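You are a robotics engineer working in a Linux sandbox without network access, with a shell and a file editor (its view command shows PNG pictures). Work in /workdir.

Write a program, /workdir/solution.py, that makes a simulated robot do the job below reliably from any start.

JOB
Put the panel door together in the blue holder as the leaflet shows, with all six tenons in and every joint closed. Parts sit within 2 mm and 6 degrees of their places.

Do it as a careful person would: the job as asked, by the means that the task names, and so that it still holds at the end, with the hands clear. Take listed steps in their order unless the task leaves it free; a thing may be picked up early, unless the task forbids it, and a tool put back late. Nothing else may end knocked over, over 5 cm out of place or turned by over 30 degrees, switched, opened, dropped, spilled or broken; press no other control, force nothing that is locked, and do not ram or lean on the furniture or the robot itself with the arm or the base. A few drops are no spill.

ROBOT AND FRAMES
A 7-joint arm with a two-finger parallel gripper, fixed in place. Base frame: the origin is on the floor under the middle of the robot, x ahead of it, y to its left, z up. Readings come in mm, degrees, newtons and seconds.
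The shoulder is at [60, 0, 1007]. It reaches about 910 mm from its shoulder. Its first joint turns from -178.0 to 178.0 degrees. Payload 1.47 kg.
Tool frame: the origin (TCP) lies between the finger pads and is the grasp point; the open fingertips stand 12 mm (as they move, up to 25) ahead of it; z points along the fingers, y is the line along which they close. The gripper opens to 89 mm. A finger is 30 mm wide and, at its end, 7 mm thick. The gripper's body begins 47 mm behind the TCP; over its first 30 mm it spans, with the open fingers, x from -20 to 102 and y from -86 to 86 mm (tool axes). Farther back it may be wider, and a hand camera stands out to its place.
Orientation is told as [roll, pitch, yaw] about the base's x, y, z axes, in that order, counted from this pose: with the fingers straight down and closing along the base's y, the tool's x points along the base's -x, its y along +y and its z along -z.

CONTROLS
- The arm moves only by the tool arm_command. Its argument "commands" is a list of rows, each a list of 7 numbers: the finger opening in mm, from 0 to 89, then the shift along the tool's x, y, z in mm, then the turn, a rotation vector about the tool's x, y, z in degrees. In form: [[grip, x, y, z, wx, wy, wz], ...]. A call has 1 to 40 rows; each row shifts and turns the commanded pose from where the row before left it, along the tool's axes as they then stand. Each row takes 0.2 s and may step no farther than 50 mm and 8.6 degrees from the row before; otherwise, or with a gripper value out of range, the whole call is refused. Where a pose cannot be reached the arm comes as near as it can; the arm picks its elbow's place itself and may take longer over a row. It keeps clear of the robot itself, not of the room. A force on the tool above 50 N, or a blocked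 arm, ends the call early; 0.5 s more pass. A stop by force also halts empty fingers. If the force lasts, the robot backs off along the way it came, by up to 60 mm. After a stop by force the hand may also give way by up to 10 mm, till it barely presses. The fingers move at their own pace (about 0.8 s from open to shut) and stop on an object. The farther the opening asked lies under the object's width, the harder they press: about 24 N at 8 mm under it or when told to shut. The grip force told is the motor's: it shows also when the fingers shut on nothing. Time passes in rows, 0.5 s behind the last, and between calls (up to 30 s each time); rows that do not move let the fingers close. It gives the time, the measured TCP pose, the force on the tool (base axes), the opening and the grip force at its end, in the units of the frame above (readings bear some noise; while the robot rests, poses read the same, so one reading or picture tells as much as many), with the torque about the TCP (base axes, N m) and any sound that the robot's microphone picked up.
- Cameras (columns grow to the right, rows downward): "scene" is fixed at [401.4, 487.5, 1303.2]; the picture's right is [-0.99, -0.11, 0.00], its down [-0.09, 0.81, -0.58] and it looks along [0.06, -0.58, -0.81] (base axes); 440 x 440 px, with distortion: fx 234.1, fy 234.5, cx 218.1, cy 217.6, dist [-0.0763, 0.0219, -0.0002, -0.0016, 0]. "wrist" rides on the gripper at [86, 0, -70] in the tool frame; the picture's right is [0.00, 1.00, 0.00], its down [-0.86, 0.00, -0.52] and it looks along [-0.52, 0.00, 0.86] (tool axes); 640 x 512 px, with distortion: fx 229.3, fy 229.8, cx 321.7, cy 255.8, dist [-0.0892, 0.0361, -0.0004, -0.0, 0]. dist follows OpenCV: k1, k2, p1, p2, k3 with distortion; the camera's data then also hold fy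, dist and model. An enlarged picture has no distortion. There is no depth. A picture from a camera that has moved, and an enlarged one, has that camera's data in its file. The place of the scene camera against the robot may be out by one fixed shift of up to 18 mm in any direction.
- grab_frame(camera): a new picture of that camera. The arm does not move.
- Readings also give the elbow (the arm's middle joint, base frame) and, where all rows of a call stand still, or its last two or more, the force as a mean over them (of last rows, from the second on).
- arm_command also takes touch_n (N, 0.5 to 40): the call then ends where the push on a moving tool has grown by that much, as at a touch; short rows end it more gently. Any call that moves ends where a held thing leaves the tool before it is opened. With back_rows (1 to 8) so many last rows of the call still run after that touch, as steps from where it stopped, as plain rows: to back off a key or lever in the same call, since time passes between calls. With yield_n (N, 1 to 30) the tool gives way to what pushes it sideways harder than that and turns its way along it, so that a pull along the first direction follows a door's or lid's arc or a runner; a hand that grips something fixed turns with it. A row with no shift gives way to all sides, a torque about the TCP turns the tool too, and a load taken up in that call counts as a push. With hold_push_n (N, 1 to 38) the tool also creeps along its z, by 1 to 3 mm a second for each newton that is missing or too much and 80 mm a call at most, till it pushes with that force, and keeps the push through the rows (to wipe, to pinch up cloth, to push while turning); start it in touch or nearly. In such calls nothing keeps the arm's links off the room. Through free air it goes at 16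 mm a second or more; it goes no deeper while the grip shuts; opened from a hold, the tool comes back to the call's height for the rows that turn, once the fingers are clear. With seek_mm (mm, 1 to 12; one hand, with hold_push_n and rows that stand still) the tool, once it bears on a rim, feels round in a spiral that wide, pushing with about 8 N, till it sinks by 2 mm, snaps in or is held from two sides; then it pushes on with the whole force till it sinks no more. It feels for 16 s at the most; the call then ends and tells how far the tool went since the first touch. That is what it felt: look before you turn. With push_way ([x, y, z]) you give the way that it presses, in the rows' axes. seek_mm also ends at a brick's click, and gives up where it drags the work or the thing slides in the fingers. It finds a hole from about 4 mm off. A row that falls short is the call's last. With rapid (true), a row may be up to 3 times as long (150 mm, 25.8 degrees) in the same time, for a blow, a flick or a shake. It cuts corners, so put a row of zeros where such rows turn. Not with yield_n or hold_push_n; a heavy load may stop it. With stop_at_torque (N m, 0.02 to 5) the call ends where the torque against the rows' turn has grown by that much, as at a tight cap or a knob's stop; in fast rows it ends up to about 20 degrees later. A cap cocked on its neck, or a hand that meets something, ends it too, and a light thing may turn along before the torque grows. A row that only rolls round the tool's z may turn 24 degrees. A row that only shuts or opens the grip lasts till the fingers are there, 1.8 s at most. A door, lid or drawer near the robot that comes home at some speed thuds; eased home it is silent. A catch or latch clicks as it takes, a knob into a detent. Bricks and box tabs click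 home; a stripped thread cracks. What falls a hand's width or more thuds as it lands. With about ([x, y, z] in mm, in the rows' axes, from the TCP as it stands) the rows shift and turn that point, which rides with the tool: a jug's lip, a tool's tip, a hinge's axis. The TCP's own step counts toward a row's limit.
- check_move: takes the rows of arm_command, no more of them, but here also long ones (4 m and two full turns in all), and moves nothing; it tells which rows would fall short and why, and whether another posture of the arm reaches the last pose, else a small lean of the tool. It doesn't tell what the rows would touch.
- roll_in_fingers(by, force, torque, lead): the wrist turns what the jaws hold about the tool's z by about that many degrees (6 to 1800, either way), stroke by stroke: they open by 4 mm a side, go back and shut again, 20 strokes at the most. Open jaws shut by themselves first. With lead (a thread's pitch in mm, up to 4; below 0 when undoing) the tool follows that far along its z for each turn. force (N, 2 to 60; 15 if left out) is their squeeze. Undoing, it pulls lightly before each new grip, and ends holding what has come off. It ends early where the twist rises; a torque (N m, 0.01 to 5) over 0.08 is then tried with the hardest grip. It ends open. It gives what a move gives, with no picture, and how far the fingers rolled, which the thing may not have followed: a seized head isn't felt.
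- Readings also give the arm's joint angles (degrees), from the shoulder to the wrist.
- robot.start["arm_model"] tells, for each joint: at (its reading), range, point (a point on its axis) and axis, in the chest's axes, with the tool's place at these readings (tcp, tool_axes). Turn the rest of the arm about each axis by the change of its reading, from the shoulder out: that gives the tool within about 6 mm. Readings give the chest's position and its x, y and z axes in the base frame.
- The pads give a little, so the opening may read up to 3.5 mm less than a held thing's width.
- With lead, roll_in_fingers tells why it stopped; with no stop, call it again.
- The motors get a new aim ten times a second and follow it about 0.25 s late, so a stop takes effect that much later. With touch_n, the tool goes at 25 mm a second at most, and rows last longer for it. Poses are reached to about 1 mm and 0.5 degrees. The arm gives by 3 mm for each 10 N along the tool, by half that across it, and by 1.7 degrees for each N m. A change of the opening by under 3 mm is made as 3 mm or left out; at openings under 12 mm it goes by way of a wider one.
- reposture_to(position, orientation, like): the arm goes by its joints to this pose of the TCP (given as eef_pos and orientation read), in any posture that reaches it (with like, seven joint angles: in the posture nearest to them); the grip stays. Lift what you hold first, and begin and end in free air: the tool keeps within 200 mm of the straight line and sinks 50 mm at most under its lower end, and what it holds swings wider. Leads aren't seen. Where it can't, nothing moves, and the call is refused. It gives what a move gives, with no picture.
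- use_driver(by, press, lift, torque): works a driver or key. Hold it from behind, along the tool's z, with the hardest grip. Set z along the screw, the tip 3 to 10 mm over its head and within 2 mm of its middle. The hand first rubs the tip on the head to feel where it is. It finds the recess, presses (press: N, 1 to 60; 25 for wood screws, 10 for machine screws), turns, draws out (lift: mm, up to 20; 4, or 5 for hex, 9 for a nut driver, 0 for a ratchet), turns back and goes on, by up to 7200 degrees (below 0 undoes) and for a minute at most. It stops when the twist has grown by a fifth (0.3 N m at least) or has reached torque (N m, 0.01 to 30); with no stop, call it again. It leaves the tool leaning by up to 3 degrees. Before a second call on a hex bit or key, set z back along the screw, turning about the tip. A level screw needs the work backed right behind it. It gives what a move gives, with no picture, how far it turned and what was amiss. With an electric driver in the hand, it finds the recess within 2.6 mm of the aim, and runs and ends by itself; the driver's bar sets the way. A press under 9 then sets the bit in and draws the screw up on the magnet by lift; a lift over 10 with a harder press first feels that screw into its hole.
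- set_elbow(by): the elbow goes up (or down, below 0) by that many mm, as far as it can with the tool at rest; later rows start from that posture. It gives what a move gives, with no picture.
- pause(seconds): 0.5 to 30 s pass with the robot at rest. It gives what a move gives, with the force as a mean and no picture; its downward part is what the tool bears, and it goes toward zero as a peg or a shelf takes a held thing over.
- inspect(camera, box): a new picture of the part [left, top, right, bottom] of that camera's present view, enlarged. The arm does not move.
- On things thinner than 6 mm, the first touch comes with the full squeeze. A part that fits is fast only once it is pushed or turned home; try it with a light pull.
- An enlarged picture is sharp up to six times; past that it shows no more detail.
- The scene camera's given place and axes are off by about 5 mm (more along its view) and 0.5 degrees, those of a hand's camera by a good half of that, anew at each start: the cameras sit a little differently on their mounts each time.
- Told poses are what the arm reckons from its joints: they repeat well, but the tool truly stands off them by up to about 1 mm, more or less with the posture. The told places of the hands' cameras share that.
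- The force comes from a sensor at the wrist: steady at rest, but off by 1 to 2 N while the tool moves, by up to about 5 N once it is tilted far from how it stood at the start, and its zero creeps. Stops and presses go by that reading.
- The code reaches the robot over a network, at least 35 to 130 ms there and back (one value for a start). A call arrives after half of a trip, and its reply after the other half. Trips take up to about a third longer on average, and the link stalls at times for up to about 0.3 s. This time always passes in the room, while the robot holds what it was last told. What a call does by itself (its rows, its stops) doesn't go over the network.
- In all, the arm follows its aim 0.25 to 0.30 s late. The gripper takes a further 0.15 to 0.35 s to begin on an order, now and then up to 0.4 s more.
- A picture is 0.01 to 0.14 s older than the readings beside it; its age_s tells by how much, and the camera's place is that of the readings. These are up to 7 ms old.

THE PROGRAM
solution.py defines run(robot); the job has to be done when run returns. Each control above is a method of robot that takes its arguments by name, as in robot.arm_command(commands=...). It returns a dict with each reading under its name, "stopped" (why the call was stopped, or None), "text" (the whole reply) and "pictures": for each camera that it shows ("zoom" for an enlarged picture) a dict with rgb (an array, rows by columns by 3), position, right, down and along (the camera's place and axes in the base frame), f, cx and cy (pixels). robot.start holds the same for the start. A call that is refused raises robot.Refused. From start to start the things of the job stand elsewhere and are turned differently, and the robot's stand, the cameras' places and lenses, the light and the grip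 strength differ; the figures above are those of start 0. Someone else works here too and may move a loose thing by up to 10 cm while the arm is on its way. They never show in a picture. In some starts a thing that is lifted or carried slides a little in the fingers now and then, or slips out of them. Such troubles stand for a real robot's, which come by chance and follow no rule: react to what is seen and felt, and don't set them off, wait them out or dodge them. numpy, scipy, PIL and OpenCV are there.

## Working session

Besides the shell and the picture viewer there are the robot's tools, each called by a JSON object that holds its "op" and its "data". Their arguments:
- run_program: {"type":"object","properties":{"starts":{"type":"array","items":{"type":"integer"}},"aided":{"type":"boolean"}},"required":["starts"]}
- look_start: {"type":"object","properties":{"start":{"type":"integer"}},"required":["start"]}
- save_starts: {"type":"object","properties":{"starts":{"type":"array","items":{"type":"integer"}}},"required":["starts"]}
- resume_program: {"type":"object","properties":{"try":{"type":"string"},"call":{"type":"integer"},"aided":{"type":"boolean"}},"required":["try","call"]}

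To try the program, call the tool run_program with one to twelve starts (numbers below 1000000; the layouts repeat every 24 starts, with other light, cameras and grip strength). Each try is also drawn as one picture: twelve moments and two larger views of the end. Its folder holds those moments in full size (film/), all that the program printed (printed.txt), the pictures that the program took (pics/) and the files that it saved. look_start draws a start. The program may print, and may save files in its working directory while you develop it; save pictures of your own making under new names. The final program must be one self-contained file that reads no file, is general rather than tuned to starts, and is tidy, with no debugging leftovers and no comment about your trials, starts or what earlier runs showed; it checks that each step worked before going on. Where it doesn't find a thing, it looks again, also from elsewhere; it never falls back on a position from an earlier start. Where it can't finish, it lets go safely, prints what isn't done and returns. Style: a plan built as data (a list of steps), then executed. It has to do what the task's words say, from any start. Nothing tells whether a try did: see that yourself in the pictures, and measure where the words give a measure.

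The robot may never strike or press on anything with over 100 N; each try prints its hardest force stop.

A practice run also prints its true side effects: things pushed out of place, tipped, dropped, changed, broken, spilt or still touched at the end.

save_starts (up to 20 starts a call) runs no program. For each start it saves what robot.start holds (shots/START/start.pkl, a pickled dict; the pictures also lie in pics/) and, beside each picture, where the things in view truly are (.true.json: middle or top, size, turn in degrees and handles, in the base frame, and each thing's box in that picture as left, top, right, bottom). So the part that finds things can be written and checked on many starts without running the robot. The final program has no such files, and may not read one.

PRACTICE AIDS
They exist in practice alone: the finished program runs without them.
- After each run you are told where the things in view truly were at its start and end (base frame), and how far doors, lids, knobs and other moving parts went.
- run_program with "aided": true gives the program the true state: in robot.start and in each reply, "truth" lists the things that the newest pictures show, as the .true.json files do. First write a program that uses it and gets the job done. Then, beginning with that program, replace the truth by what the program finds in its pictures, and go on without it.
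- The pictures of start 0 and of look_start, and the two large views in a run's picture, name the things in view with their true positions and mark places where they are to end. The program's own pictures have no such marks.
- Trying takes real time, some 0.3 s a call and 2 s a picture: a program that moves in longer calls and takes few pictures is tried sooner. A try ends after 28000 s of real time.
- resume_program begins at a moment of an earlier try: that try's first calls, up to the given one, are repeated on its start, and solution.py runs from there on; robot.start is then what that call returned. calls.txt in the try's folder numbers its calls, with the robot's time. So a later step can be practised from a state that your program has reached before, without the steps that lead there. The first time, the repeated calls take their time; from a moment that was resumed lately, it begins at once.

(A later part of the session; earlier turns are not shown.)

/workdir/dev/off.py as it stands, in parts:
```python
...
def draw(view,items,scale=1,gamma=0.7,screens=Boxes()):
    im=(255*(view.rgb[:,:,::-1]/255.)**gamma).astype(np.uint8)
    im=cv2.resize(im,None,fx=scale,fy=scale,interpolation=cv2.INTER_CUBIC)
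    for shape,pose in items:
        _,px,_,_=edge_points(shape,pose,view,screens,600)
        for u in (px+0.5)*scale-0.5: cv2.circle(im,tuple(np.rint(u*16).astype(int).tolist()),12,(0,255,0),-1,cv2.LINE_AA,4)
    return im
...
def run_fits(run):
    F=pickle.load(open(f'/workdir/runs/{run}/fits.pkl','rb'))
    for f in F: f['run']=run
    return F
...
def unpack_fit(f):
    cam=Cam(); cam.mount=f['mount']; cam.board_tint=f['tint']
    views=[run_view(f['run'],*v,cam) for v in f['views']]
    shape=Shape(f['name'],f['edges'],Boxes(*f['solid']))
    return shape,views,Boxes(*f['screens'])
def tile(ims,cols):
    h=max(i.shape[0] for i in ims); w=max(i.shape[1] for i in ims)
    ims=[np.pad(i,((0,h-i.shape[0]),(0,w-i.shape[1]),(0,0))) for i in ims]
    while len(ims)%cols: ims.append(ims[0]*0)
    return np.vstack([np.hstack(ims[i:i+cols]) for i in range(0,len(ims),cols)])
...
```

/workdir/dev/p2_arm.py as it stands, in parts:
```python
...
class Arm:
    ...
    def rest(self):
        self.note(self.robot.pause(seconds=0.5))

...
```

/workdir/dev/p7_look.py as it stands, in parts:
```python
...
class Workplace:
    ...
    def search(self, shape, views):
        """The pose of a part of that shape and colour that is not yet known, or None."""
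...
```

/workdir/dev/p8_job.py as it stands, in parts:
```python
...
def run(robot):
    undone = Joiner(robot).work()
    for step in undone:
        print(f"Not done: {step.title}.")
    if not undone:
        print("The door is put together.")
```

{"op": "run_program", "data": {"starts": [0,1,2,3,5,6,7,8,13,18,20,21], "aided": true}}

```text
start 0: the program ran to its end; ended at 839 s after 443 calls; force stops 0; side effects: none; picture: runs/014_start0/film.png
truly, at the start (base frame, mm): door stile middle [605.0, 71.0, 769.0], turned 103.0 degrees; door stile middle [535.0, 80.0, 769.0], turned -90.0 degrees; end rail middle [783.0, 205.0, 811.0], turned -77.0 degrees; middle rail middle [733.0, 318.0, 811.0], turned -34.0 degrees; end rail middle [746.0, 457.0, 811.0], turned -11.0 degrees; loose tenon middle [520.0, 415.0, 767.0], turned -90.0 degrees; loose tenon middle [520.0, 365.0, 767.0], turned -90.0 degrees; loose tenon middle [520.0, 315.0, 767.0], turned -90.0 degrees; loose tenon middle [575.0, 415.0, 767.0], turned -90.0 degrees; loose tenon middle [575.0, 365.0, 767.0], turned -90.0 degrees; loose tenon middle [575.0, 315.0, 767.0], turned -90.0 degrees; door panel middle [582.0, -220.0, 818.0], turned -90.0 degrees; door panel middle [682.0, -220.0, 818.0], turned -90.0 degrees
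truly, at the end (base frame, mm): door stile middle [705.0, 81.0, 779.0], turned -90.0 degrees; door stile middle [535.0, 80.0, 769.0], turned -90.0 degrees; end rail middle [705.0, 231.0, 861.0], turned -91.0 degrees; middle rail middle [705.0, 81.0, 861.0], turned -89.0 degrees; end rail middle [705.0, -69.0, 861.0], turned 90.0 degrees; loose tenon middle [705.0, 231.0, 924.0], turned -91.0 degrees; loose tenon middle [705.0, 81.0, 924.0], turned -89.0 degrees; loose tenon middle [705.0, -69.0, 924.0], turned 90.0 degrees; door panel middle [705.0, 6.0, 861.0], turned 90.0 degrees; door panel middle [705.0, 156.0, 861.0], turned 90.0 degrees; door parts board middle [645.0, 80.0, 755.0], turned -90.0 degrees
Setback: the end rail does not go in.
Setback: the place for the next part is not as it should be.
Setback: the place for the next part is not as it should be.
Setback: the place for the next part is not as it should be.
Setback: the place for the next part is not as it should be.
Setback: the place for the next part is not as it should be.
Setback: the place for the next part is not as it should be.
Not done: upper stile onto the tenons.

start 1: the program ran to its end; ended at 465 s after 237 calls; force stops 0; side effects: none; picture: runs/014_start1/film.png
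truly, at the start (base frame, mm): door stile middle [610.0, 80.0, 769.0], turned -90.0 degrees; door stile middle [535.0, 80.0, 769.0], turned -90.0 degrees; end rail middle [644.0, 448.0, 811.0], turned -19.0 degrees; middle rail middle [750.0, 438.0, 811.0], turned -78.0 degrees; end rail middle [870.0, 351.0, 793.0], turned -5.0 degrees; loose tenon middle [520.0, 415.0, 767.0], turned -90.0 degrees; loose tenon middle [520.0, 365.0, 767.0], turned -90.0 degrees; loose tenon middle [520.0, 315.0, 767.0], turned -90.0 degrees; loose tenon middle [575.0, 415.0, 767.0], turned -90.0 degrees; loose tenon middle [575.0, 365.0, 767.0], turned -90.0 degrees; loose tenon middle [575.0, 315.0, 767.0], turned -90.0 degrees; door panel middle [582.0, -220.0, 818.0], turned -90.0 degrees; door panel middle [682.0, -220.0, 818.0], turned -90.0 degrees; door parts board middle [645.0, 80.0, 755.0], turned -90.0 degrees; door holder middle [705.0, 80.0, 763.0], turned -90.0 degrees
truly, at the end (base frame, mm): door stile middle [705.0, 80.0, 779.0], turned -90.0 degrees; door stile middle [535.0, 80.0, 769.0], turned -90.0 degrees; end rail middle [706.0, 230.0, 861.0], turned -90.0 degrees; middle rail middle [706.0, 81.0, 861.0], turned -90.0 degrees; end rail middle [870.0, 351.0, 793.0], turned -5.0 degrees; loose tenon middle [520.0, 315.0, 767.0], turned -90.0 degrees; loose tenon middle [575.0, 415.0, 767.0], turned -90.0 degrees; loose tenon middle [705.0, -70.0, 799.0], turned 90.0 degrees; loose tenon middle [575.0, 315.0, 767.0], turned -90.0 degrees; door panel middle [582.0, -220.0, 818.0], turned -90.0 degrees; door panel middle [682.0, -220.0, 818.0], turned -90.0 degrees; door parts board middle [645.0, 80.0, 755.0], turned -90.0 degrees
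Setback: no end rail can be taken as it lies.
Setback: no end rail can be taken as it lies.
Setback: no end rail can be taken as it lies.
Setback: no end rail can be taken as it lies.
Setback: no end rail can be taken as it lies.
Setback: no end rail can be taken as it lies.
Setback: no end rail can be taken as it lies.
Not done: three rails onto the tenons, grooves inward.
Not done: two panels down the grooves.
Not done: three tenons into the rails.
Not done: upper stile onto the tenons.

start 2: the program ran to its end; ended at 535 s after 245 calls; force stops 0; side effects: none; picture: runs/014_start2/film.png
truly, at the start (base frame, mm): door stile middle [440.0, -65.0, 769.0], turned -90.0 degrees; door stile middle [385.0, -20.0, 769.0], turned -90.0 degrees; end rail middle [638.0, 6.0, 811.0], turned 88.0 degrees; middle rail middle [645.0, 218.0, 811.0], turned 13.0 degrees; end rail middle [531.0, 336.0, 811.0], turned -112.0 degrees; loose tenon middle [370.0, 315.0, 767.0], turned -90.0 degrees; loose tenon middle [370.0, 265.0, 767.0], turned -90.0 degrees; loose tenon middle [370.0, 215.0, 767.0], turned -90.0 degrees; loose tenon middle [425.0, 315.0, 767.0], turned -90.0 degrees; loose tenon middle [425.0, 265.0, 767.0], turned -90.0 degrees; loose tenon middle [425.0, 215.0, 767.0], turned -90.0 degrees; door panel middle [432.0, -320.0, 818.0], turned -90.0 degrees; door panel middle [532.0, -320.0, 818.0], turned -90.0 degrees; door parts board middle [495.0, -20.0, 755.0], turned -90.0 degrees; door holder middle [555.0, -20.0, 763.0], turned -90.0 degrees; door leaflet middle [793.0, 71.0, 873.0], turned -90.0 degrees
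truly, at the end (base frame, mm): door stile middle [555.0, -30.0, 786.0], turned -90.0 degrees; door stile middle [385.0, -20.0, 769.0], turned -90.0 degrees; end rail middle [638.0, 6.0, 811.0], turned 88.0 degrees; middle rail middle [645.0, 218.0, 811.0], turned 13.0 degrees; end rail middle [531.0, 336.0, 811.0], turned -112.0 degrees; loose tenon middle [555.0, -29.0, 806.0], turned 90.0 degrees; loose tenon middle [555.0, 121.0, 799.0], turned -90.0 degrees; loose tenon middle [370.0, 215.0, 767.0], turned -90.0 degrees; loose tenon middle [425.0, 315.0, 767.0], turned -90.0 degrees; loose tenon middle [555.0, -179.0, 812.0], turned 90.0 degrees; loose tenon middle [425.0, 215.0, 767.0], turned -90.0 degrees; door panel middle [432.0, -320.0, 818.0], turned -90.0 degrees; door panel middle [532.0, -320.0, 818.0], turned -90.0 degrees; door parts board middle [495.0, -20.0, 755.0], turned -90.0 degrees
Setback: the tenon is not where it was.
Setback: the tenon does not go in.
Setback: the place for the next part is not as it should be.
Setback: the place for the next part is not as it should be.
Setback: the place for the next part is not as it should be.
Setback: the place for the next part is not as it should be.
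Setback: the place for the next part is not as it should be.
Not done: three tenons into the lower stile.
Not done: three rails onto the tenons, grooves inward.
Not done: two panels down the grooves.
Not done: three tenons into the rails.
Not done: upper stile onto the tenons.

start 3: the program ran to its end; ended at 873 s after 466 calls; force stops 0; side effects: none; picture: runs/014_start3/film.png
truly, at the start (base frame, mm): door stile middle [510.0, 30.0, 769.0], turned -90.0 degrees; door stile middle [435.0, 30.0, 769.0], turned -90.0 degrees; end rail middle [561.0, 450.0, 802.0], turned 127.0 degrees; middle rail middle [724.0, 386.0, 802.0], turned -87.0 degrees; end rail middle [670.0, 417.0, 811.0], turned 75.0 degrees; loose tenon middle [420.0, 365.0, 767.0], turned -90.0 degrees; loose tenon middle [420.0, 315.0, 767.0], turned -90.0 degrees; loose tenon middle [420.0, 265.0, 767.0], turned -90.0 degrees; loose tenon middle [475.0, 365.0, 767.0], turned -90.0 degrees; loose tenon middle [475.0, 315.0, 767.0], turned -90.0 degrees; loose tenon middle [475.0, 265.0, 767.0], turned -90.0 degrees; door panel middle [482.0, -270.0, 818.0], turned -90.0 degrees; door panel middle [583.0, -270.0, 818.0], turned -90.0 degrees; door holder middle [605.0, 30.0, 763.0], turned -90.0 degrees; door parts board middle [545.0, 30.0, 755.0], turned -90.0 degrees; blue t-shirt middle [612.0, -532.0, 758.0], its own corners (two of the hem, then the upper outer ends) [[462.0, -647.0, 742.0], [545.0, -521.0, 765.0], [495.0, -594.0, 746.0], [374.0, -567.0, 747.0]], the middle of its top edge [476.0, -404.0, 742.0], 25% lying open
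truly, at the end (base frame, mm): door stile middle [606.0, 29.0, 779.0], turned -90.0 degrees; door stile middle [606.0, 29.0, 944.0], turned 90.0 degrees; end rail middle [605.0, 179.0, 861.0], turned -89.0 degrees; middle rail middle [606.0, 29.0, 861.0], turned -92.0 degrees; end rail middle [606.0, -120.0, 861.0], turned 90.0 degrees; door panel middle [605.0, -45.0, 861.0], turned -90.0 degrees; door panel middle [606.0, 104.0, 861.0], turned 90.0 degrees; door parts board middle [545.0, 30.0, 755.0], turned -90.0 degrees
Setback: the arm was stopped on its way (stopped in row 1: the held thing left the tool; the commanded pose is now the measured one).
Setback: the place for the next part is not as it should be.
Setback: the stile does not go in.
Setback: the place for the next part is not as it should be.
Setback: the place for the next part is not as it should be.
The door is put together.

start 5: the program ran to its end; ended at 746 s after 381 calls; force stops 0; side effects: none; picture: runs/014_start5/film.png
truly, at the start (base frame, mm): door stile middle [510.0, 80.0, 769.0], turned -90.0 degrees; door stile middle [435.0, 80.0, 769.0], turned -90.0 degrees; end rail middle [550.0, 325.0, 811.0], turned -175.0 degrees; middle rail middle [797.0, 430.0, 750.0], turned 104.0 degrees; end rail middle [699.0, 316.0, 811.0], turned -175.0 degrees; loose tenon middle [420.0, 415.0, 767.0], turned -90.0 degrees; loose tenon middle [420.0, 365.0, 767.0], turned -90.0 degrees; loose tenon middle [420.0, 315.0, 767.0], turned -90.0 degrees; loose tenon middle [475.0, 415.0, 767.0], turned -90.0 degrees; loose tenon middle [475.0, 365.0, 767.0], turned -90.0 degrees; loose tenon middle [475.0, 315.0, 767.0], turned -90.0 degrees; door panel middle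 [482.0, -220.0, 818.0], turned -90.0 degrees; door panel middle [582.0, -220.0, 818.0], turned -90.0 degrees; door parts board middle [545.0, 80.0, 755.0], turned -90.0 degrees; door holder middle [605.0, 80.0, 763.0], turned -90.0 degrees
truly, at the end (base frame, mm): door stile middle [605.0, 80.0, 779.0], turned -90.0 degrees; door stile middle [403.0, 80.0, 759.0], turned -90.0 degrees; end rail middle [606.0, -70.0, 861.0], turned 90.0 degrees; middle rail middle [606.0, 79.0, 861.0], turned -90.0 degrees; end rail middle [606.0, 230.0, 861.0], turned -89.0 degrees; loose tenon middle [606.0, -70.0, 924.0], turned 90.0 degrees; loose tenon middle [606.0, 79.0, 924.0], turned -90.0 degrees; loose tenon middle [606.0, 230.0, 924.0], turned -89.0 degrees; door panel middle [606.0, 5.0, 861.0], turned 90.0 degrees; door panel middle [606.0, 154.0, 861.0], turned 90.0 degrees; door parts board middle [545.0, 80.0, 755.0], turned -90.0 degrees
Setback: the middle rail is not where it was.
Setback: the arm was stopped on its way (stopped in row 7: the held thing left the tool; the commanded pose is now the measured one).
Setback: no stile can be taken as it lies.
Setback: no stile can be taken as it lies.
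Setback: no stile can be taken as it lies.
Setback: no stile can be taken as it lies.
Setback: no stile can be taken as it lies.
Not done: upper stile onto the tenons.

start 6: the program ran to its end; ended at 725 s after 370 calls; force stops 0; side effects: none; picture: runs/014_start6/film.png
truly, at the start (base frame, mm): door stile middle [560.0, 30.0, 769.0], turned -90.0 degrees; door stile middle [485.0, 30.0, 769.0], turned -90.0 degrees; end rail middle [482.0, 457.0, 802.0], turned -116.0 degrees; middle rail middle [756.0, 380.0, 811.0], turned 98.0 degrees; end rail middle [832.0, 313.0, 750.0], turned 90.0 degrees; loose tenon middle [470.0, 365.0, 767.0], turned -90.0 degrees; loose tenon middle [470.0, 315.0, 767.0], turned -90.0 degrees; loose tenon middle [470.0, 265.0, 767.0], turned -90.0 degrees; loose tenon middle [525.0, 365.0, 767.0], turned -90.0 degrees; loose tenon middle [525.0, 315.0, 767.0], turned -90.0 degrees; loose tenon middle [525.0, 265.0, 767.0], turned -90.0 degrees; door panel middle [532.0, -270.0, 818.0], turned -90.0 degrees; door panel middle [632.0, -270.0, 818.0], turned -90.0 degrees; door parts board middle [595.0, 30.0, 755.0], turned -90.0 degrees; door holder middle [655.0, 30.0, 763.0], turned -90.0 degrees
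truly, at the end (base frame, mm): door stile middle [655.0, 31.0, 779.0], turned -90.0 degrees; door stile middle [485.0, 30.0, 769.0], turned -90.0 degrees; end rail middle [655.0, 180.0, 861.0], turned -90.0 degrees; middle rail middle [655.0, 30.0, 861.0], turned 90.0 degrees; end rail middle [655.0, -120.0, 861.0], turned 91.0 degrees; loose tenon middle [655.0, 30.0, 924.0], turned -90.0 degrees; loose tenon middle [654.0, 180.0, 924.0], turned -90.0 degrees; loose tenon middle [525.0, 265.0, 767.0], turned -90.0 degrees; door panel middle [655.0, -45.0, 861.0], turned -90.0 degrees; door panel middle [655.0, 105.0, 861.0], turned 90.0 degrees; door parts board middle [595.0, 30.0, 755.0], turned -90.0 degrees
Setback: the tenon is not where it was.
Setback: no tenon is in sight.
Setback: no tenon is in sight.
Setback: no tenon is in sight.
Setback: no tenon is in sight.
Setback: no tenon is in sight.
Setback: no tenon is in sight.
Not done: three tenons into the rails.
Not done: upper stile onto the tenons.

start 7: the program ran to its end; ended at 751 s after 341 calls; force stops 0; side effects: none; picture: runs/014_start7/film.png
truly, at the start (base frame, mm): door stile middle [560.0, 80.0, 769.0], turned -90.0 degrees; door stile middle [485.0, 80.0, 769.0], turned -90.0 degrees; end rail middle [425.0, 498.0, 802.0], turned 64.0 degrees; middle rail middle [712.0, 298.0, 811.0], turned 10.0 degrees; end rail middle [850.0, 340.0, 750.0], turned 77.0 degrees; loose tenon middle [470.0, 415.0, 767.0], turned -90.0 degrees; loose tenon middle [470.0, 365.0, 767.0], turned -90.0 degrees; loose tenon middle [470.0, 315.0, 767.0], turned -90.0 degrees; loose tenon middle [525.0, 415.0, 767.0], turned -90.0 degrees; loose tenon middle [525.0, 365.0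, 767.0], turned -90.0 degrees; loose tenon middle [525.0, 315.0, 767.0], turned -90.0 degrees; door panel middle [532.0, -220.0, 818.0], turned -90.0 degrees; door panel middle [632.0, -220.0, 818.0], turned -90.0 degrees; door parts board middle [595.0, 80.0, 755.0], turned -90.0 degrees; door holder middle [655.0, 80.0, 763.0], turned -90.0 degrees
truly, at the end (base frame, mm): door stile middle [655.0, 81.0, 779.0], turned -90.0 degrees; door stile middle [485.0, 80.0, 769.0], turned -90.0 degrees; end rail middle [655.0, 231.0, 861.0], turned -90.0 degrees; middle rail middle [655.0, 81.0, 861.0], turned 90.0 degrees; end rail middle [655.0, -70.0, 861.0], turned 90.0 degrees; loose tenon middle [470.0, 315.0, 767.0], turned -90.0 degrees; loose tenon middle [655.0, 81.0, 924.0], turned -90.0 degrees; loose tenon middle [525.0, 315.0, 767.0], turned -90.0 degrees; door panel middle [655.0, 156.0, 861.0], turned 90.0 degrees; door panel middle [655.0, 5.0, 861.0], turned 90.0 degrees; door parts board middle [595.0, 80.0, 755.0], turned -90.0 degrees
Setback: the tenon is not where it was.
Setback: the tenon is not where it was.
Setback: no tenon is in sight.
Setback: no tenon is in sight.
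Setback: no tenon is in sight.
Setback: no tenon is in sight.
Setback: no tenon is in sight.
Not done: three tenons into the rails.
Not done: upper stile onto the tenons.

start 8: the program ran to its end; ended at 695 s after 359 calls; force stops 0; side effects: none; picture: runs/014_start8/film.png
truly, at the start (base frame, mm): door stile middle [610.0, 80.0, 769.0], turned -90.0 degrees; door stile middle [535.0, 80.0, 769.0], turned -90.0 degrees; end rail middle [787.0, 130.0, 811.0], turned -148.0 degrees; middle rail middle [752.0, 318.0, 811.0], turned 58.0 degrees; end rail middle [738.0, 437.0, 811.0], turned 13.0 degrees; loose tenon middle [520.0, 415.0, 767.0], turned -90.0 degrees; loose tenon middle [520.0, 365.0, 767.0], turned -90.0 degrees; loose tenon middle [520.0, 315.0, 767.0], turned -90.0 degrees; loose tenon middle [575.0, 415.0, 767.0], turned -90.0 degrees; loose tenon middle [575.0, 365.0, 767.0], turned -90.0 degrees; loose tenon middle [575.0, 315.0, 767.0], turned -90.0 degrees; door panel middle [582.0, -220.0, 818.0], turned -90.0 degrees; door panel middle [682.0, -220.0, 818.0], turned -90.0 degrees; door parts board middle [645.0, 80.0, 755.0], turned -90.0 degrees
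truly, at the end (base frame, mm): door stile middle [706.0, 80.0, 779.0], turned -90.0 degrees; door stile middle [535.0, 80.0, 769.0], turned -90.0 degrees; end rail middle [706.0, 229.0, 861.0], turned -90.0 degrees; middle rail middle [706.0, 79.0, 861.0], turned 90.0 degrees; end rail middle [706.0, -70.0, 861.0], turned 89.0 degrees; loose tenon middle [520.0, 315.0, 767.0], turned -90.0 degrees; loose tenon middle [707.0, 229.0, 924.0], turned -90.0 degrees; loose tenon middle [706.0, 79.0, 924.0], turned -90.0 degrees; door panel middle [706.0, 4.0, 861.0], turned 90.0 degrees; door panel middle [706.0, 154.0, 861.0], turned 90.0 degrees; door parts board middle [645.0, 80.0, 755.0], turned -90.0 degrees
Setback: the tenon is not where it was.
Setback: no tenon is in sight.
Setback: no tenon is in sight.
Setback: no tenon is in sight.
Setback: no tenon is in sight.
Setback: no tenon is in sight.
Setback: no tenon is in sight.
Not done: three tenons into the rails.
Not done: upper stile onto the tenons.

start 13: the program ran to its end; ended at 613 s after 307 calls; force stops 1, the hardest at 50 N; side effects: none; picture: runs/014_start13/film.png
truly, at the start (base frame, mm): door stile middle [460.0, 130.0, 769.0], turned -90.0 degrees; door stile middle [385.0, 130.0, 769.0], turned -90.0 degrees; end rail middle [435.0, 557.0, 802.0], turned -142.0 degrees; middle rail middle [545.0, 501.0, 811.0], turned 24.0 degrees; end rail middle [613.0, 356.0, 811.0], turned 27.0 degrees; loose tenon middle [370.0, 465.0, 767.0], turned -90.0 degrees; loose tenon middle [370.0, 415.0, 767.0], turned -90.0 degrees; loose tenon middle [370.0, 365.0, 767.0], turned -90.0 degrees; loose tenon middle [425.0, 465.0, 767.0], turned -90.0 degrees; loose tenon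 middle [425.0, 415.0, 767.0], turned -90.0 degrees; loose tenon middle [425.0, 365.0, 767.0], turned -90.0 degrees; door panel middle [432.0, -170.0, 818.0], turned -90.0 degrees; door panel middle [532.0, -170.0, 818.0], turned -90.0 degrees; door parts board middle [495.0, 130.0, 755.0], turned -90.0 degrees; door holder middle [555.0, 130.0, 763.0], turned -90.0 degrees
truly, at the end (base frame, mm): door stile middle [555.0, 130.0, 779.0], turned -90.0 degrees; door stile middle [385.0, 130.0, 769.0], turned -90.0 degrees; end rail middle [555.0, 281.0, 861.0], turned -88.0 degrees; middle rail middle [554.0, 198.0, 819.0], turned -178.0 degrees; end rail middle [554.0, -19.0, 861.0], turned 90.0 degrees; loose tenon middle [562.0, 133.0, 819.0], turned -83.0 degrees; loose tenon middle [425.0, 465.0, 767.0], turned -90.0 degrees; loose tenon middle [425.0, 415.0, 767.0], turned -90.0 degrees; loose tenon middle [425.0, 365.0, 767.0], turned -90.0 degrees; door panel middle [655.0, 57.0, 753.0], turned 174.0 degrees; door panel middle [532.0, -170.0, 818.0], turned -90.0 degrees; door parts board middle [495.0, 130.0, 755.0], turned -90.0 degrees
Setback: the panel did not stay in place.
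Setback: the place for the next part is not as it should be.
Setback: the arm was stopped on its way (stopped in row 1: the force on the tool passed its limit at 50 N (the readings are from after the stop); the commanded pose is now the measured one).
Setback: no middle rail is in sight.
Setback: no middle rail is in sight.
Setback: the place for the next part is not as it should be.
Setback: the place for the next part is not as it should be.
Not done: three tenons into the lower stile.
Not done: three rails onto the tenons, grooves inward.
Not done: two panels down the grooves.
Not done: three tenons into the rails.
Not done: upper stile onto the tenons.

start 18: the program ran to its end; ended at 652 s after 323 calls; force stops 0; side effects: none; picture: runs/014_start18/film.png
truly, at the start (base frame, mm): door stile middle [560.0, -20.0, 769.0], turned -90.0 degrees; door stile middle [485.0, -20.0, 769.0], turned -90.0 degrees; end rail middle [733.0, 70.0, 811.0], turned -56.0 degrees; middle rail middle [751.0, 214.0, 811.0], turned -178.0 degrees; end rail middle [846.0, 339.0, 760.0], turned -169.0 degrees; loose tenon middle [470.0, 315.0, 767.0], turned -90.0 degrees; loose tenon middle [470.0, 265.0, 767.0], turned -90.0 degrees; loose tenon middle [470.0, 215.0, 767.0], turned -90.0 degrees; loose tenon middle [525.0, 315.0, 767.0], turned -90.0 degrees; loose tenon middle [525.0, 265.0, 767.0], turned -90.0 degrees; loose tenon middle [525.0, 215.0, 767.0], turned -90.0 degrees; door panel middle [532.0, -320.0, 818.0], turned -90.0 degrees; door panel middle [632.0, -320.0, 818.0], turned -90.0 degrees; door parts board middle [595.0, -20.0, 755.0], turned -90.0 degrees; door holder middle [655.0, -20.0, 763.0], turned -90.0 degrees
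truly, at the end (base frame, mm): door stile middle [655.0, -20.0, 779.0], turned -90.0 degrees; door stile middle [656.0, -20.0, 944.0], turned -90.0 degrees; end rail middle [656.0, -169.0, 861.0], turned 90.0 degrees; middle rail middle [655.0, -19.0, 861.0], turned 91.0 degrees; end rail middle [656.0, 130.0, 861.0], turned -91.0 degrees; door panel middle [656.0, 56.0, 861.0], turned 90.0 degrees; door panel middle [656.0, -94.0, 861.0], turned -90.0 degrees; door parts board middle [595.0, -20.0, 755.0], turned -90.0 degrees
Setback: the place for the next part is not as it should be.
Setback: the place for the next part is not as it should be.
The door is put together.

start 20: the program ran to its end; ended at 812 s after 449 calls; force stops 0; side effects: none; picture: runs/014_start20/film.png
truly, at the start (base frame, mm): door stile middle [519.0, -24.0, 769.0], turned 98.0 degrees; door stile middle [435.0, 30.0, 769.0], turned -90.0 degrees; end rail middle [561.0, 262.0, 811.0], turned 16.0 degrees; middle rail middle [793.0, 413.0, 760.0], turned -179.0 degrees; end rail middle [631.0, 266.0, 811.0], turned 116.0 degrees; loose tenon middle [420.0, 365.0, 767.0], turned -90.0 degrees; loose tenon middle [420.0, 315.0, 767.0], turned -90.0 degrees; loose tenon middle [420.0, 265.0, 767.0], turned -90.0 degrees; loose tenon middle [475.0, 365.0, 767.0], turned -90.0 degrees; loose tenon middle [475.0, 315.0, 767.0], turned -90.0 degrees; loose tenon middle [475.0, 265.0, 767.0], turned -90.0 degrees; door panel middle [482.0, -270.0, 818.0], turned -90.0 degrees; door panel middle [583.0, -270.0, 818.0], turned -90.0 degrees; door parts board middle [545.0, 30.0, 755.0], turned -90.0 degrees; door holder middle [605.0, 30.0, 763.0], turned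 -90.0 degrees
truly, at the end (base frame, mm): door stile middle [606.0, 30.0, 779.0], turned -90.0 degrees; door stile middle [507.0, 41.0, 759.0], turned -91.0 degrees; end rail middle [605.0, -120.0, 861.0], turned 90.0 degrees; middle rail middle [606.0, 30.0, 861.0], turned 89.0 degrees; end rail middle [606.0, 180.0, 861.0], turned -90.0 degrees; loose tenon middle [606.0, 180.0, 924.0], turned -90.0 degrees; loose tenon middle [606.0, 30.0, 924.0], turned -91.0 degrees; loose tenon middle [605.0, -119.0, 924.0], turned 90.0 degrees; door panel middle [605.0, -44.0, 861.0], turned -90.0 degrees; door panel middle [606.0, 105.0, 861.0], turned 90.0 degrees; door parts board middle [545.0, 30.0, 755.0], turned -90.0 degrees
Setback: the stile does not go in.
Setback: no stile can be taken as it lies.
Setback: no stile can be taken as it lies.
Setback: no stile can be taken as it lies.
Setback: no stile can be taken as it lies.
Setback: no stile can be taken as it lies.
Setback: no stile can be taken as it lies.
Not done: upper stile onto the tenons.

start 21: the program ran to its end; ended at 620 s after 313 calls; force stops 0; side effects: none; picture: runs/014_start21/film.png
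truly, at the start (base frame, mm): door stile middle [436.0, 102.0, 769.0], turned 88.0 degrees; door stile middle [385.0, 130.0, 769.0], turned -90.0 degrees; end rail middle [473.0, 365.0, 811.0], turned 141.0 degrees; middle rail middle [620.0, 480.0, 811.0], turned -21.0 degrees; end rail middle [634.0, 344.0, 811.0], turned -11.0 degrees; loose tenon middle [370.0, 465.0, 767.0], turned -90.0 degrees; loose tenon middle [370.0, 415.0, 767.0], turned -90.0 degrees; loose tenon middle [370.0, 365.0, 767.0], turned -90.0 degrees; loose tenon middle [425.0, 465.0, 767.0], turned -90.0 degrees; loose tenon middle [425.0, 415.0, 767.0], turned -90.0 degrees; loose tenon middle [425.0, 365.0, 767.0], turned -90.0 degrees; door panel middle [432.0, -170.0, 818.0], turned -90.0 degrees; door panel middle [532.0, -170.0, 818.0], turned -90.0 degrees; door holder middle [555.0, 130.0, 763.0], turned -90.0 degrees; door parts board middle [495.0, 130.0, 755.0], turned -90.0 degrees
truly, at the end (base frame, mm): door stile middle [555.0, 130.0, 779.0], turned 90.0 degrees; door stile middle [385.0, 130.0, 769.0], turned -90.0 degrees; end rail middle [555.0, 279.0, 861.0], turned -90.0 degrees; middle rail middle [554.0, 130.0, 861.0], turned -89.0 degrees; end rail middle [554.0, -20.0, 861.0], turned 89.0 degrees; loose tenon middle [370.0, 365.0, 767.0], turned -90.0 degrees; loose tenon middle [425.0, 415.0, 767.0], turned -90.0 degrees; loose tenon middle [425.0, 365.0, 767.0], turned -90.0 degrees; door panel middle [555.0, 54.0, 861.0], turned 90.0 degrees; door panel middle [533.0, -170.0, 818.0], turned -90.0 degrees; door parts board middle [495.0, 130.0, 755.0], turned -90.0 degrees
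Setback: the panel is not where it was.
Setback: no panel is in sight.
Setback: no panel is in sight.
Setback: no panel is in sight.
Setback: no panel is in sight.
Setback: no panel is in sight.
Setback: no panel is in sight.
Not done: two panels down the grooves.
Not done: three tenons into the rails.
Not done: upper stile onto the tenons.
```

```bash
cd /workdir; cat > dev/ov.py <<'EOF'
import sys,re,glob
for d in sys.argv[1:]:
    out=[]; last=None
    for l in open(f'/workdir/runs/{d}/log.txt'):
        n=l[:3]
        if ' FIT ' in l or ' PARK ' in l:
            nm=re.search(r'(FIT|PARK) (\w+)',l); out.append(' %s%s'%('P' if nm[1]=='PARK' else '',nm[2][:3]))
        elif 'lower:' in l: out.append('.' if float(l.split('above ')[1].split()[0])<2 else 'x')
        elif 'SETBACK' in l:
            t=l.split('SETBACK ')[1].strip().replace('the ','')[:22]
            out.append('!' if t==last else f'<{n} {t}>'); last=t
        elif 'SOUND' in l: out.append(f'<{n} thud>')
        elif 'END' in l: out.append(' '+l.split('END')[1].strip())
        elif 'Traceback' in l: out.append(' CRASH')
    print(d.split('start')[1]+':',''.join(out))
EOF
python dev/ov.py $(cd runs; ls -dv 014_*)
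```

```text
0:  sti. ten. ten. ten. endxxxxxxxxxx<174 end rail does not go i> Pend. mid. end. end. pan. pan. ten<307 place for next part is> ten. ten. ten. sti! sti! sti! sti! sti! real 1368 cpu 175
1:  stix. tenxx. ten. ten. mid. end.<164 no end rail can be tak>!!!!!! real 780 cpu 146
2:  stix. ten. ten<080 tenon is not where it > ten. tenxxxxxxxxxx<172 tenon does not go in> ten<188 place for next part is> ten! ten! ten! ten! real 897 cpu 177
3:  stix. ten. ten. ten. mid<131 arm was stopped on its> mid. end. end. pan. pan. ten. ten. ten. sti<313 place for next part is> stixxxxxxxxxx<394 stile does not go in><396 thud> sti<412 place for next part is> sti! sti. real 1478 cpu 170
5:  sti. ten. ten. ten. Pmidx end. end. mid<169 middle rail is not whe> mid. pan. pan. ten. ten. ten. sti<320 thud><320 arm was stopped on its><332 no stile can be taken >!!!! real 1251 cpu 178
6:  stixxx. ten. tenx. ten. mid. Pendx end. end. pan. pan. ten. tenxx. ten<297 tenon is not where it ><309 no tenon is in sight>!!!!! real 1298 cpu 191
7:  sti. ten. ten. ten. mid. Pendx end. end. pan. pan. ten. ten<261 tenon is not where it > ten!<292 no tenon is in sight>!!!! real 1332 cpu 217
8:  stix. ten. tenxxxxxx. ten. end. mid. end. pan. pan. ten. ten<268 tenon is not where it > ten.<298 no tenon is in sight>!!!!! real 1245 cpu 191
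13:  stixxx. ten. ten. ten. mid. end. end. pan.<204 panel did not stay in > end<230 place for next part is><231 arm was stopped on its> endx.<266 no middle rail is in s>! ten<292 place for next part is> ten! real 1078 cpu 171
18:  sti. ten. ten. ten. end. mid. end. pan. pan. ten. ten. ten. sti<272 place for next part is> sti! sti. real 1081 cpu 113
20:  stixxx. tenx. ten. ten. mid. end. end. pan. pan. ten. ten. ten. stixxxxxxxxxx<374 stile does not go in><388 no stile can be taken >!!!!! real 1368 cpu 167
21:  stixxxxxxxxx. ten. ten. ten. mid. end. end. pan. pan<240 panel is not where it ><252 no panel is in sight>!!!!! real 1102 cpu 183
```

```bash
cd /workdir; cat > dev/lg.sh <<'EOF'
#!/bin/bash
# lg.sh run from to [grep -v pattern]
awk -v a=$2 -v b=$3 '$1+0>=a && $1+0<=b' /workdir/runs/$1/log.txt | grep -v -E "${4:-zzzz}" | sed -E 's/ +/ /g; s/\[ /[/g; s/stopped in row/row/' | cut -c1-${W:-170}
EOF
chmod +x dev/lg.sh; dev/lg.sh 014_start3 116 146 votes; echo; dev/lg.sh 014_start5 305 333; echo; dev/lg.sh 014_start13 184 232 votes
```

```text
116 233 TRUTH loose tenon [606. 179. 799.] {'yaw': -90.0, 'tilt': 1}
116 233 stop: row 11: touch [-1.1 -0.2 1. ] gap 8.0
116 233 lower: above 1.36 off [0.97 0.28] F [-1.1 -0.2 1. ]
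119 236 fit release tenon [119] [-0.05 0.32 0.5 0.15 0.16 -0.04] sup 0.90 n 102
119 236 FIT middle rail@[723.3 385.6 802.5] yaw-87 tilt0.0 -> [0. 0. 102.5] w20 lean 45/45 cost 2.9 [4.36 0. 49.56]
121 240 fit measure_seat assembly [121] [2.78 0.39 0.08 -0.09 -0. -0.02] sup 0.87 n 232
126 247 fit examine middle rail [123, 126] [1.02 0.33 -0.06 -0.05 0.06 -0.13] sup 0.84 n 430
126 247 fit examine middle rail [126] [-0.02 0.13 0.05 -0.02 0.04 -0.04] sup 0.88 n 215
130 255 picked gap 19.6 F [-0.7 -0.2 1. ] q [7. 62. 27. 50. 22. 60. -85.]
131 256 TRUTH middle rail [726. 384. 802.] {'yaw': -86.0, 'tilt': 0}
131 256 stop: row 1: the held thing left the tool; the commanded pose is now the measured one [-0.5 -0.3 1.1] gap 0.0
131 256 SETBACK the arm was stopped on its way (row 1: the held thing left the tool; the commanded pose is now the measured one)
145 288 fit tell_grooves middle rail [145] [-0.4 -0.97 -2.29 -0.08 -0.07 1.45] sup 0.92 n 207

308 589 fit measure_seat assembly [306, 308] [2.37 0.82 0.12 -0.03 -0.06 -0.05] sup 0.71 n 337
315 601 fit examine stile [310, 312, 315] [-1.89 0.22 -0.14 -0.05 -0.05 0.12] sup 0.99 n 388
315 601 fit examine stile [315] [0. 0.06 -0.02 0.07 0. -0.05] sup 1.00 n 126
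319 608 TRUTH door stile [435. 80. 804.] {'yaw': -90.0, 'tilt': 180}
319 608 picked gap 20.0 F [0.3 0. -2.1] q [10. -2. 2. 146. 0. 36. -78.]
320 610 TRUTH door stile [403. 80. 759.] {'yaw': -90.0, 'tilt': 90}
320 610 stop: row 7: the held thing left the tool; the commanded pose is now the measured one [0. -0.1 -0.2] gap 0.0
320 610 SOUND ['heard: thud']
320 610 SETBACK the arm was stopped on its way (row 7: the held thing left the tool; the commanded pose is now the measured one)
332 626 fill middle rail [605. 78. 862.] 0.29
332 626 votes (221, np.int64(221))
332 626 votes (0, 0)
332 626 fit tell_sides stile [328, 330, 332] [0.07 0.04 0.13 -2.06 0.01 0.04] sup 0.98 n 546
332 626 STOCK [604.73 80.3 758.96] True ['stile@[402.3 80. 758.2] yaw90 tilt87.9'] 13
332 626 SETBACK no stile can be taken as it lies

184 316 fit measure_seat assembly [182, 184] [1.41 0.02 0.05 0.11 -0.01 -0.19] sup 0.72 n 380
189 326 fit examine panel [186, 189] [-0.79 0.76 0.74 0.03 0.09 -0.12] sup 0.92 n 461
189 326 fit examine panel [189] [0.02 -0.03 0. 0.02 0.01 0.01] sup 0.93 n 233
193 333 TRUTH door panel [432. -170. 853.] {'yaw': -90.0, 'tilt': 3}
193 333 picked gap 6.0 F [0.1 0.1 -1. ] q [-24. -11. -1. 136. 1. 52. 64.]
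194 340 TRUTH door panel [555. 55. 1006.] {'yaw': 90.0, 'tilt': 0}
195 340 fit measure_grip panel [195] [0.04 -0.16 0.21 0.2 0.96 -0.08] sup 0.93 n 218
195 340 fit measure_grip panel [195] [-0.32 -0.17 1.56 0.22 1.16 -0.06] sup 0.94 n 217
196 341 TRUTH door panel [555. 54. 995.] {'yaw': 90.0, 'tilt': 1}
199 344 settled [-0.15 0.53 -0.4 ] [0.12 -0.01 0.21]
200 353 TRUTH door stile [556. 125. 809.] {'yaw': -90.0, 'tilt': 10}
200 353 TRUTH end rail [555. 258. 916.] {'yaw': -90.0, 'tilt': 10}
200 353 TRUTH middle rail [556. 123. 895.] {'yaw': 90.0, 'tilt': 2}
200 353 TRUTH end rail [555. -57. 868.] {'yaw': 90.0, 'tilt': 26}
200 353 TRUTH loose tenon [555. -28. 805.] {'yaw': 90.0, 'tilt': 17}
200 353 TRUTH loose tenon [555. 122. 829.] {'yaw': -90.0, 'tilt': 5}
200 353 TRUTH loose tenon [555. 269. 854.] {'yaw': -90.0, 'tilt': 10}
200 353 TRUTH door panel [556. 20. 908.] {'yaw': 89.0, 'tilt': 59}
201 355 TRUTH end rail [556. 256. 920.] {'yaw': -90.0, 'tilt': 11}
201 355 TRUTH end rail [555. -61. 867.] {'yaw': 89.0, 'tilt': 30}
201 355 TRUTH loose tenon [556. 268. 858.] {'yaw': -90.0, 'tilt': 11}
201 355 TRUTH door panel [556. 20. 890.] {'yaw': 89.0, 'tilt': 60}
201 355 lower: above -1.54 off [1.73 1.9 ] F [-1.7 3.5 10.8]
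202 358 TRUTH middle rail [555. 138. 863.] {'yaw': 91.0, 'tilt': 7}
202 358 TRUTH end rail [572. -117. 774.] {'yaw': -90.0, 'tilt': 95}
202 358 TRUTH door panel [557. 51. 867.] {'yaw': -92.0, 'tilt': 101}
204 359 fit release panel [204] [0.14 -1.08 -0.12 0.48 -0.01 1.6 ] sup 0.30 n 229
204 359 SETBACK the panel did not stay in place
216 377 fill middle rail [555. 128. 862.] -0.01
216 377 fill end rail [556. -22. 862.] -0.76
218 402 fit tell_grooves middle rail [218] [0. 0. 0. -0. -0. -0.] sup 0.00 n 0
220 405 fit tell_grooves middle rail [218, 220] [0.88 -0.43 -0.94 -0.69 -0.52 2.36] sup 0.84 n 173
222 408 fit tell_grooves middle rail [218, 220, 222] [0.49 -0.22 -1.31 0.41 1.12 0.11] sup 0.91 n 180
224 410 fit tell_grooves middle rail [220, 222, 224] [0.94 -0.41 1.8 0.04 0.11 0. ] sup 0.88 n 384
226 413 fit tell_grooves middle rail [222, 224, 226] [0.03 0.02 -0.04 -0.01 0.12 -0.05] sup 0.67 n 625
228 416 fit tell_grooves middle rail [224, 226, 228] [-3.14 -0.24 -0.76 0.12 0.25 0.07] sup 0.60 n 770
228 416 STOCK [554.71 129.8 759.35] True ['panel@[532.1 -170.4 818.4] yaw-90 tilt2.4', 'stile@[384.6 129.6 769.3] yaw90 tilt180.0', 'end rail@[571.8 -117.9 773.1] yaw-89 
228 416 FIT end rail@[571.8 -117.9 773.1] yaw-89 tilt85.1 -> [150. 0. 102.5] w20 lean 40/45 cost 3.4 [10.78 0. 34.93]
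229 422 TRUTH end rail [562. 281. 862.] {'yaw': -90.0, 'tilt': 4}
229 422 TRUTH middle rail [556. 198. 820.] {'yaw': 180.0, 'tilt': 90}
229 422 TRUTH loose tenon [559. 130. 819.] {'yaw': -39.0, 'tilt': 87}
229 422 TRUTH door panel [582. 53. 862.] {'yaw': -152.0, 'tilt': 100}
230 422 fit measure_seat assembly [230] [-0.14 2.66 0.1 -0.02 0. -0.37] sup 0.38 n 187
230 422 SETBACK the place for the next part is not as it should be
231 424 TRUTH end rail [551. 281. 862.] {'yaw': -90.0, 'tilt': 3}
231 424 TRUTH loose tenon [562. 133. 819.] {'yaw': -84.0, 'tilt': 87}
231 424 TRUTH door panel [657. 58. 760.] {'yaw': 176.0, 'tilt': 94}
231 424 stop: row 1: the force on the tool passed its limit at 50 N (the readings are from after the stop); the commanded pose is now the measured one [-0.2 0.3 -0.1] gap
231 424 SETBACK the arm was stopped on its way (row 1: the force on the tool passed its limit at 50 N (the readings are from after the stop); the commanded pose is now th
232 429 TRUTH door panel [655. 56. 753.] {'yaw': 174.0, 'tilt': 91}
```

```bash
cd /workdir/dev; cat > v3.py <<'EOF'
import re,sys,glob,numpy as np
for d in sys.argv[1:]:
    cur=None; out=[]
    for l in open(f'/workdir/runs/{d}/log.txt'):
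        m=re.search(r' (FIT|PARK) (\w+ ?\w*)@',l)
        if m: cur=m[2]
        m=re.search(r'TRUTH (.*?) \[(.*?)\] .*yaw.: (.*?),.*tilt.: (.*)}',l)
        if m and not (cur and cur in m[1]): out.append('%s %s[%s]t%s'%(l[:3],m[1].split()[-1],' '.join(m[2].replace('.','').split()),m[4]))
    print(d.split('start')[1],'; '.join(out)[:400])
EOF
python v3.py $(cd ../runs; ls -dv 014_*)
cat > v1.py <<'EOF'
from off import *
ims=[]
for a in sys.argv[1:]:
    run,c,*rest=a.split(':'); run=run if 'start' in run else '%s_start%s'%tuple(run.split('/')); which=int(rest[0]) if rest else -1
    F=[f for f in run_fits(run) if f['n']==int(c)]; f=F[int(rest[1]) if len(rest)>1 else 0]; shape,views,screens=unpack_fit(f)
    im=draw(views[which],[(shape,f['result'])],1,screens=screens); cv2.putText(im,'%s %s %.2f'%(a,f['who'],f['support']),(5,15),0,0.5,(0,255,255)); ims.append(im)
cv2.imwrite('/tmp/a.png',tile(ims,2 if len(ims)<5 else 3))
EOF
./lg.sh 014_start21 236 241; ./lg.sh 014_start6 293 297;./lg.sh 014_start18 270 290;  python v1.py 014/13:195 014/21:240 014/6:297 014/18:272
```

```text
0 
1 
2 153 stile[555 -20 791]t4; 155 stile[555 -27 791]t4; 156 stile[556 -26 795]t2; 160 stile[555 -22 795]t2; 163 stile[557 -24 792]t4; 173 stile[555 -30 786]t2
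3 451 rail[610 179 862]t4; 451 rail[610 29 862]t4; 451 rail[609 -120 862]t3; 451 tenon[612 -120 924]t3; 451 tenon[614 29 924]t4; 451 tenon[614 179 924]t4; 451 panel[609 -45 861]t3; 451 panel[610 104 861]t4; 454 rail[614 179 862]t8; 454 rail[614 29 862]t8; 454 rail[614 -120 862]t7; 454 tenon[622 -120 924]t7; 454 tenon[623 29 924]t8; 454 tenon[623 179 924]t8; 454 panel[614 -45 861]t7; 454 panel[614 10
5 
6 
7 
8 
13 200 stile[556 125 809]t10; 200 rail[555 258 916]t10; 200 rail[556 123 895]t2; 200 rail[555 -57 868]t26; 200 tenon[555 -28 805]t17; 200 tenon[555 122 829]t5; 200 tenon[555 269 854]t10; 201 rail[556 256 920]t11; 201 rail[555 -61 867]t30; 201 tenon[556 268 858]t11; 202 rail[555 138 863]t7; 202 rail[572 -117 774]t95; 229 rail[556 198 820]t90; 229 tenon[559 130 819]t87; 229 panel[582 53 862]t100; 231 t
18 
20 
21 
240 420 fit examine panel [237, 240] [-0.55 0.28 1. -0.08 0. 0.02] sup 0.56 n 450
240 420 fit examine panel [240] [0.02 0.2 -0.01 -0.08 0.02 -0.04] sup 1.00 n 231
240 420 SETBACK the panel is not where it was
297 543 fit examine tenon [294, 297] [1.86 0.29 1.71 -0.14 0.94 -1.94] sup 0.55 n 338
297 543 fit examine tenon [297] [-0.11 -0.31 -0.06 0.04 0.02 1.51] sup 0.89 n 164
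297 543 SETBACK the tenon is not where it was
272 544 fit measure_seat assembly [270, 272] [-0.84 0.77 0.05 -0. -0.02 -0.2 ] sup 0.60 n 333
272 544 SETBACK the place for the next part is not as it should be
284 561 fill middle rail [656. -19. 861.] 0.22
284 561 STOCK [655.27 -18.79 758.5 ] True ['stile@[485.1 -19.1 768.1] yaw90 tilt180.0'] 13
284 561 FIT stile@[485.1 -19.1 768.1] yaw90 tilt180.0 -> [0. 0. 185.] w20 lean 0/0 cost 0.7 [-0. 0. -10.]
288 580 fit measure_seat assembly [286, 288] [-0.51 0.67 0.09 -0. -0.03 -0.2 ] sup 0.59 n 334
288 580 SETBACK the place for the next part is not as it should be
```

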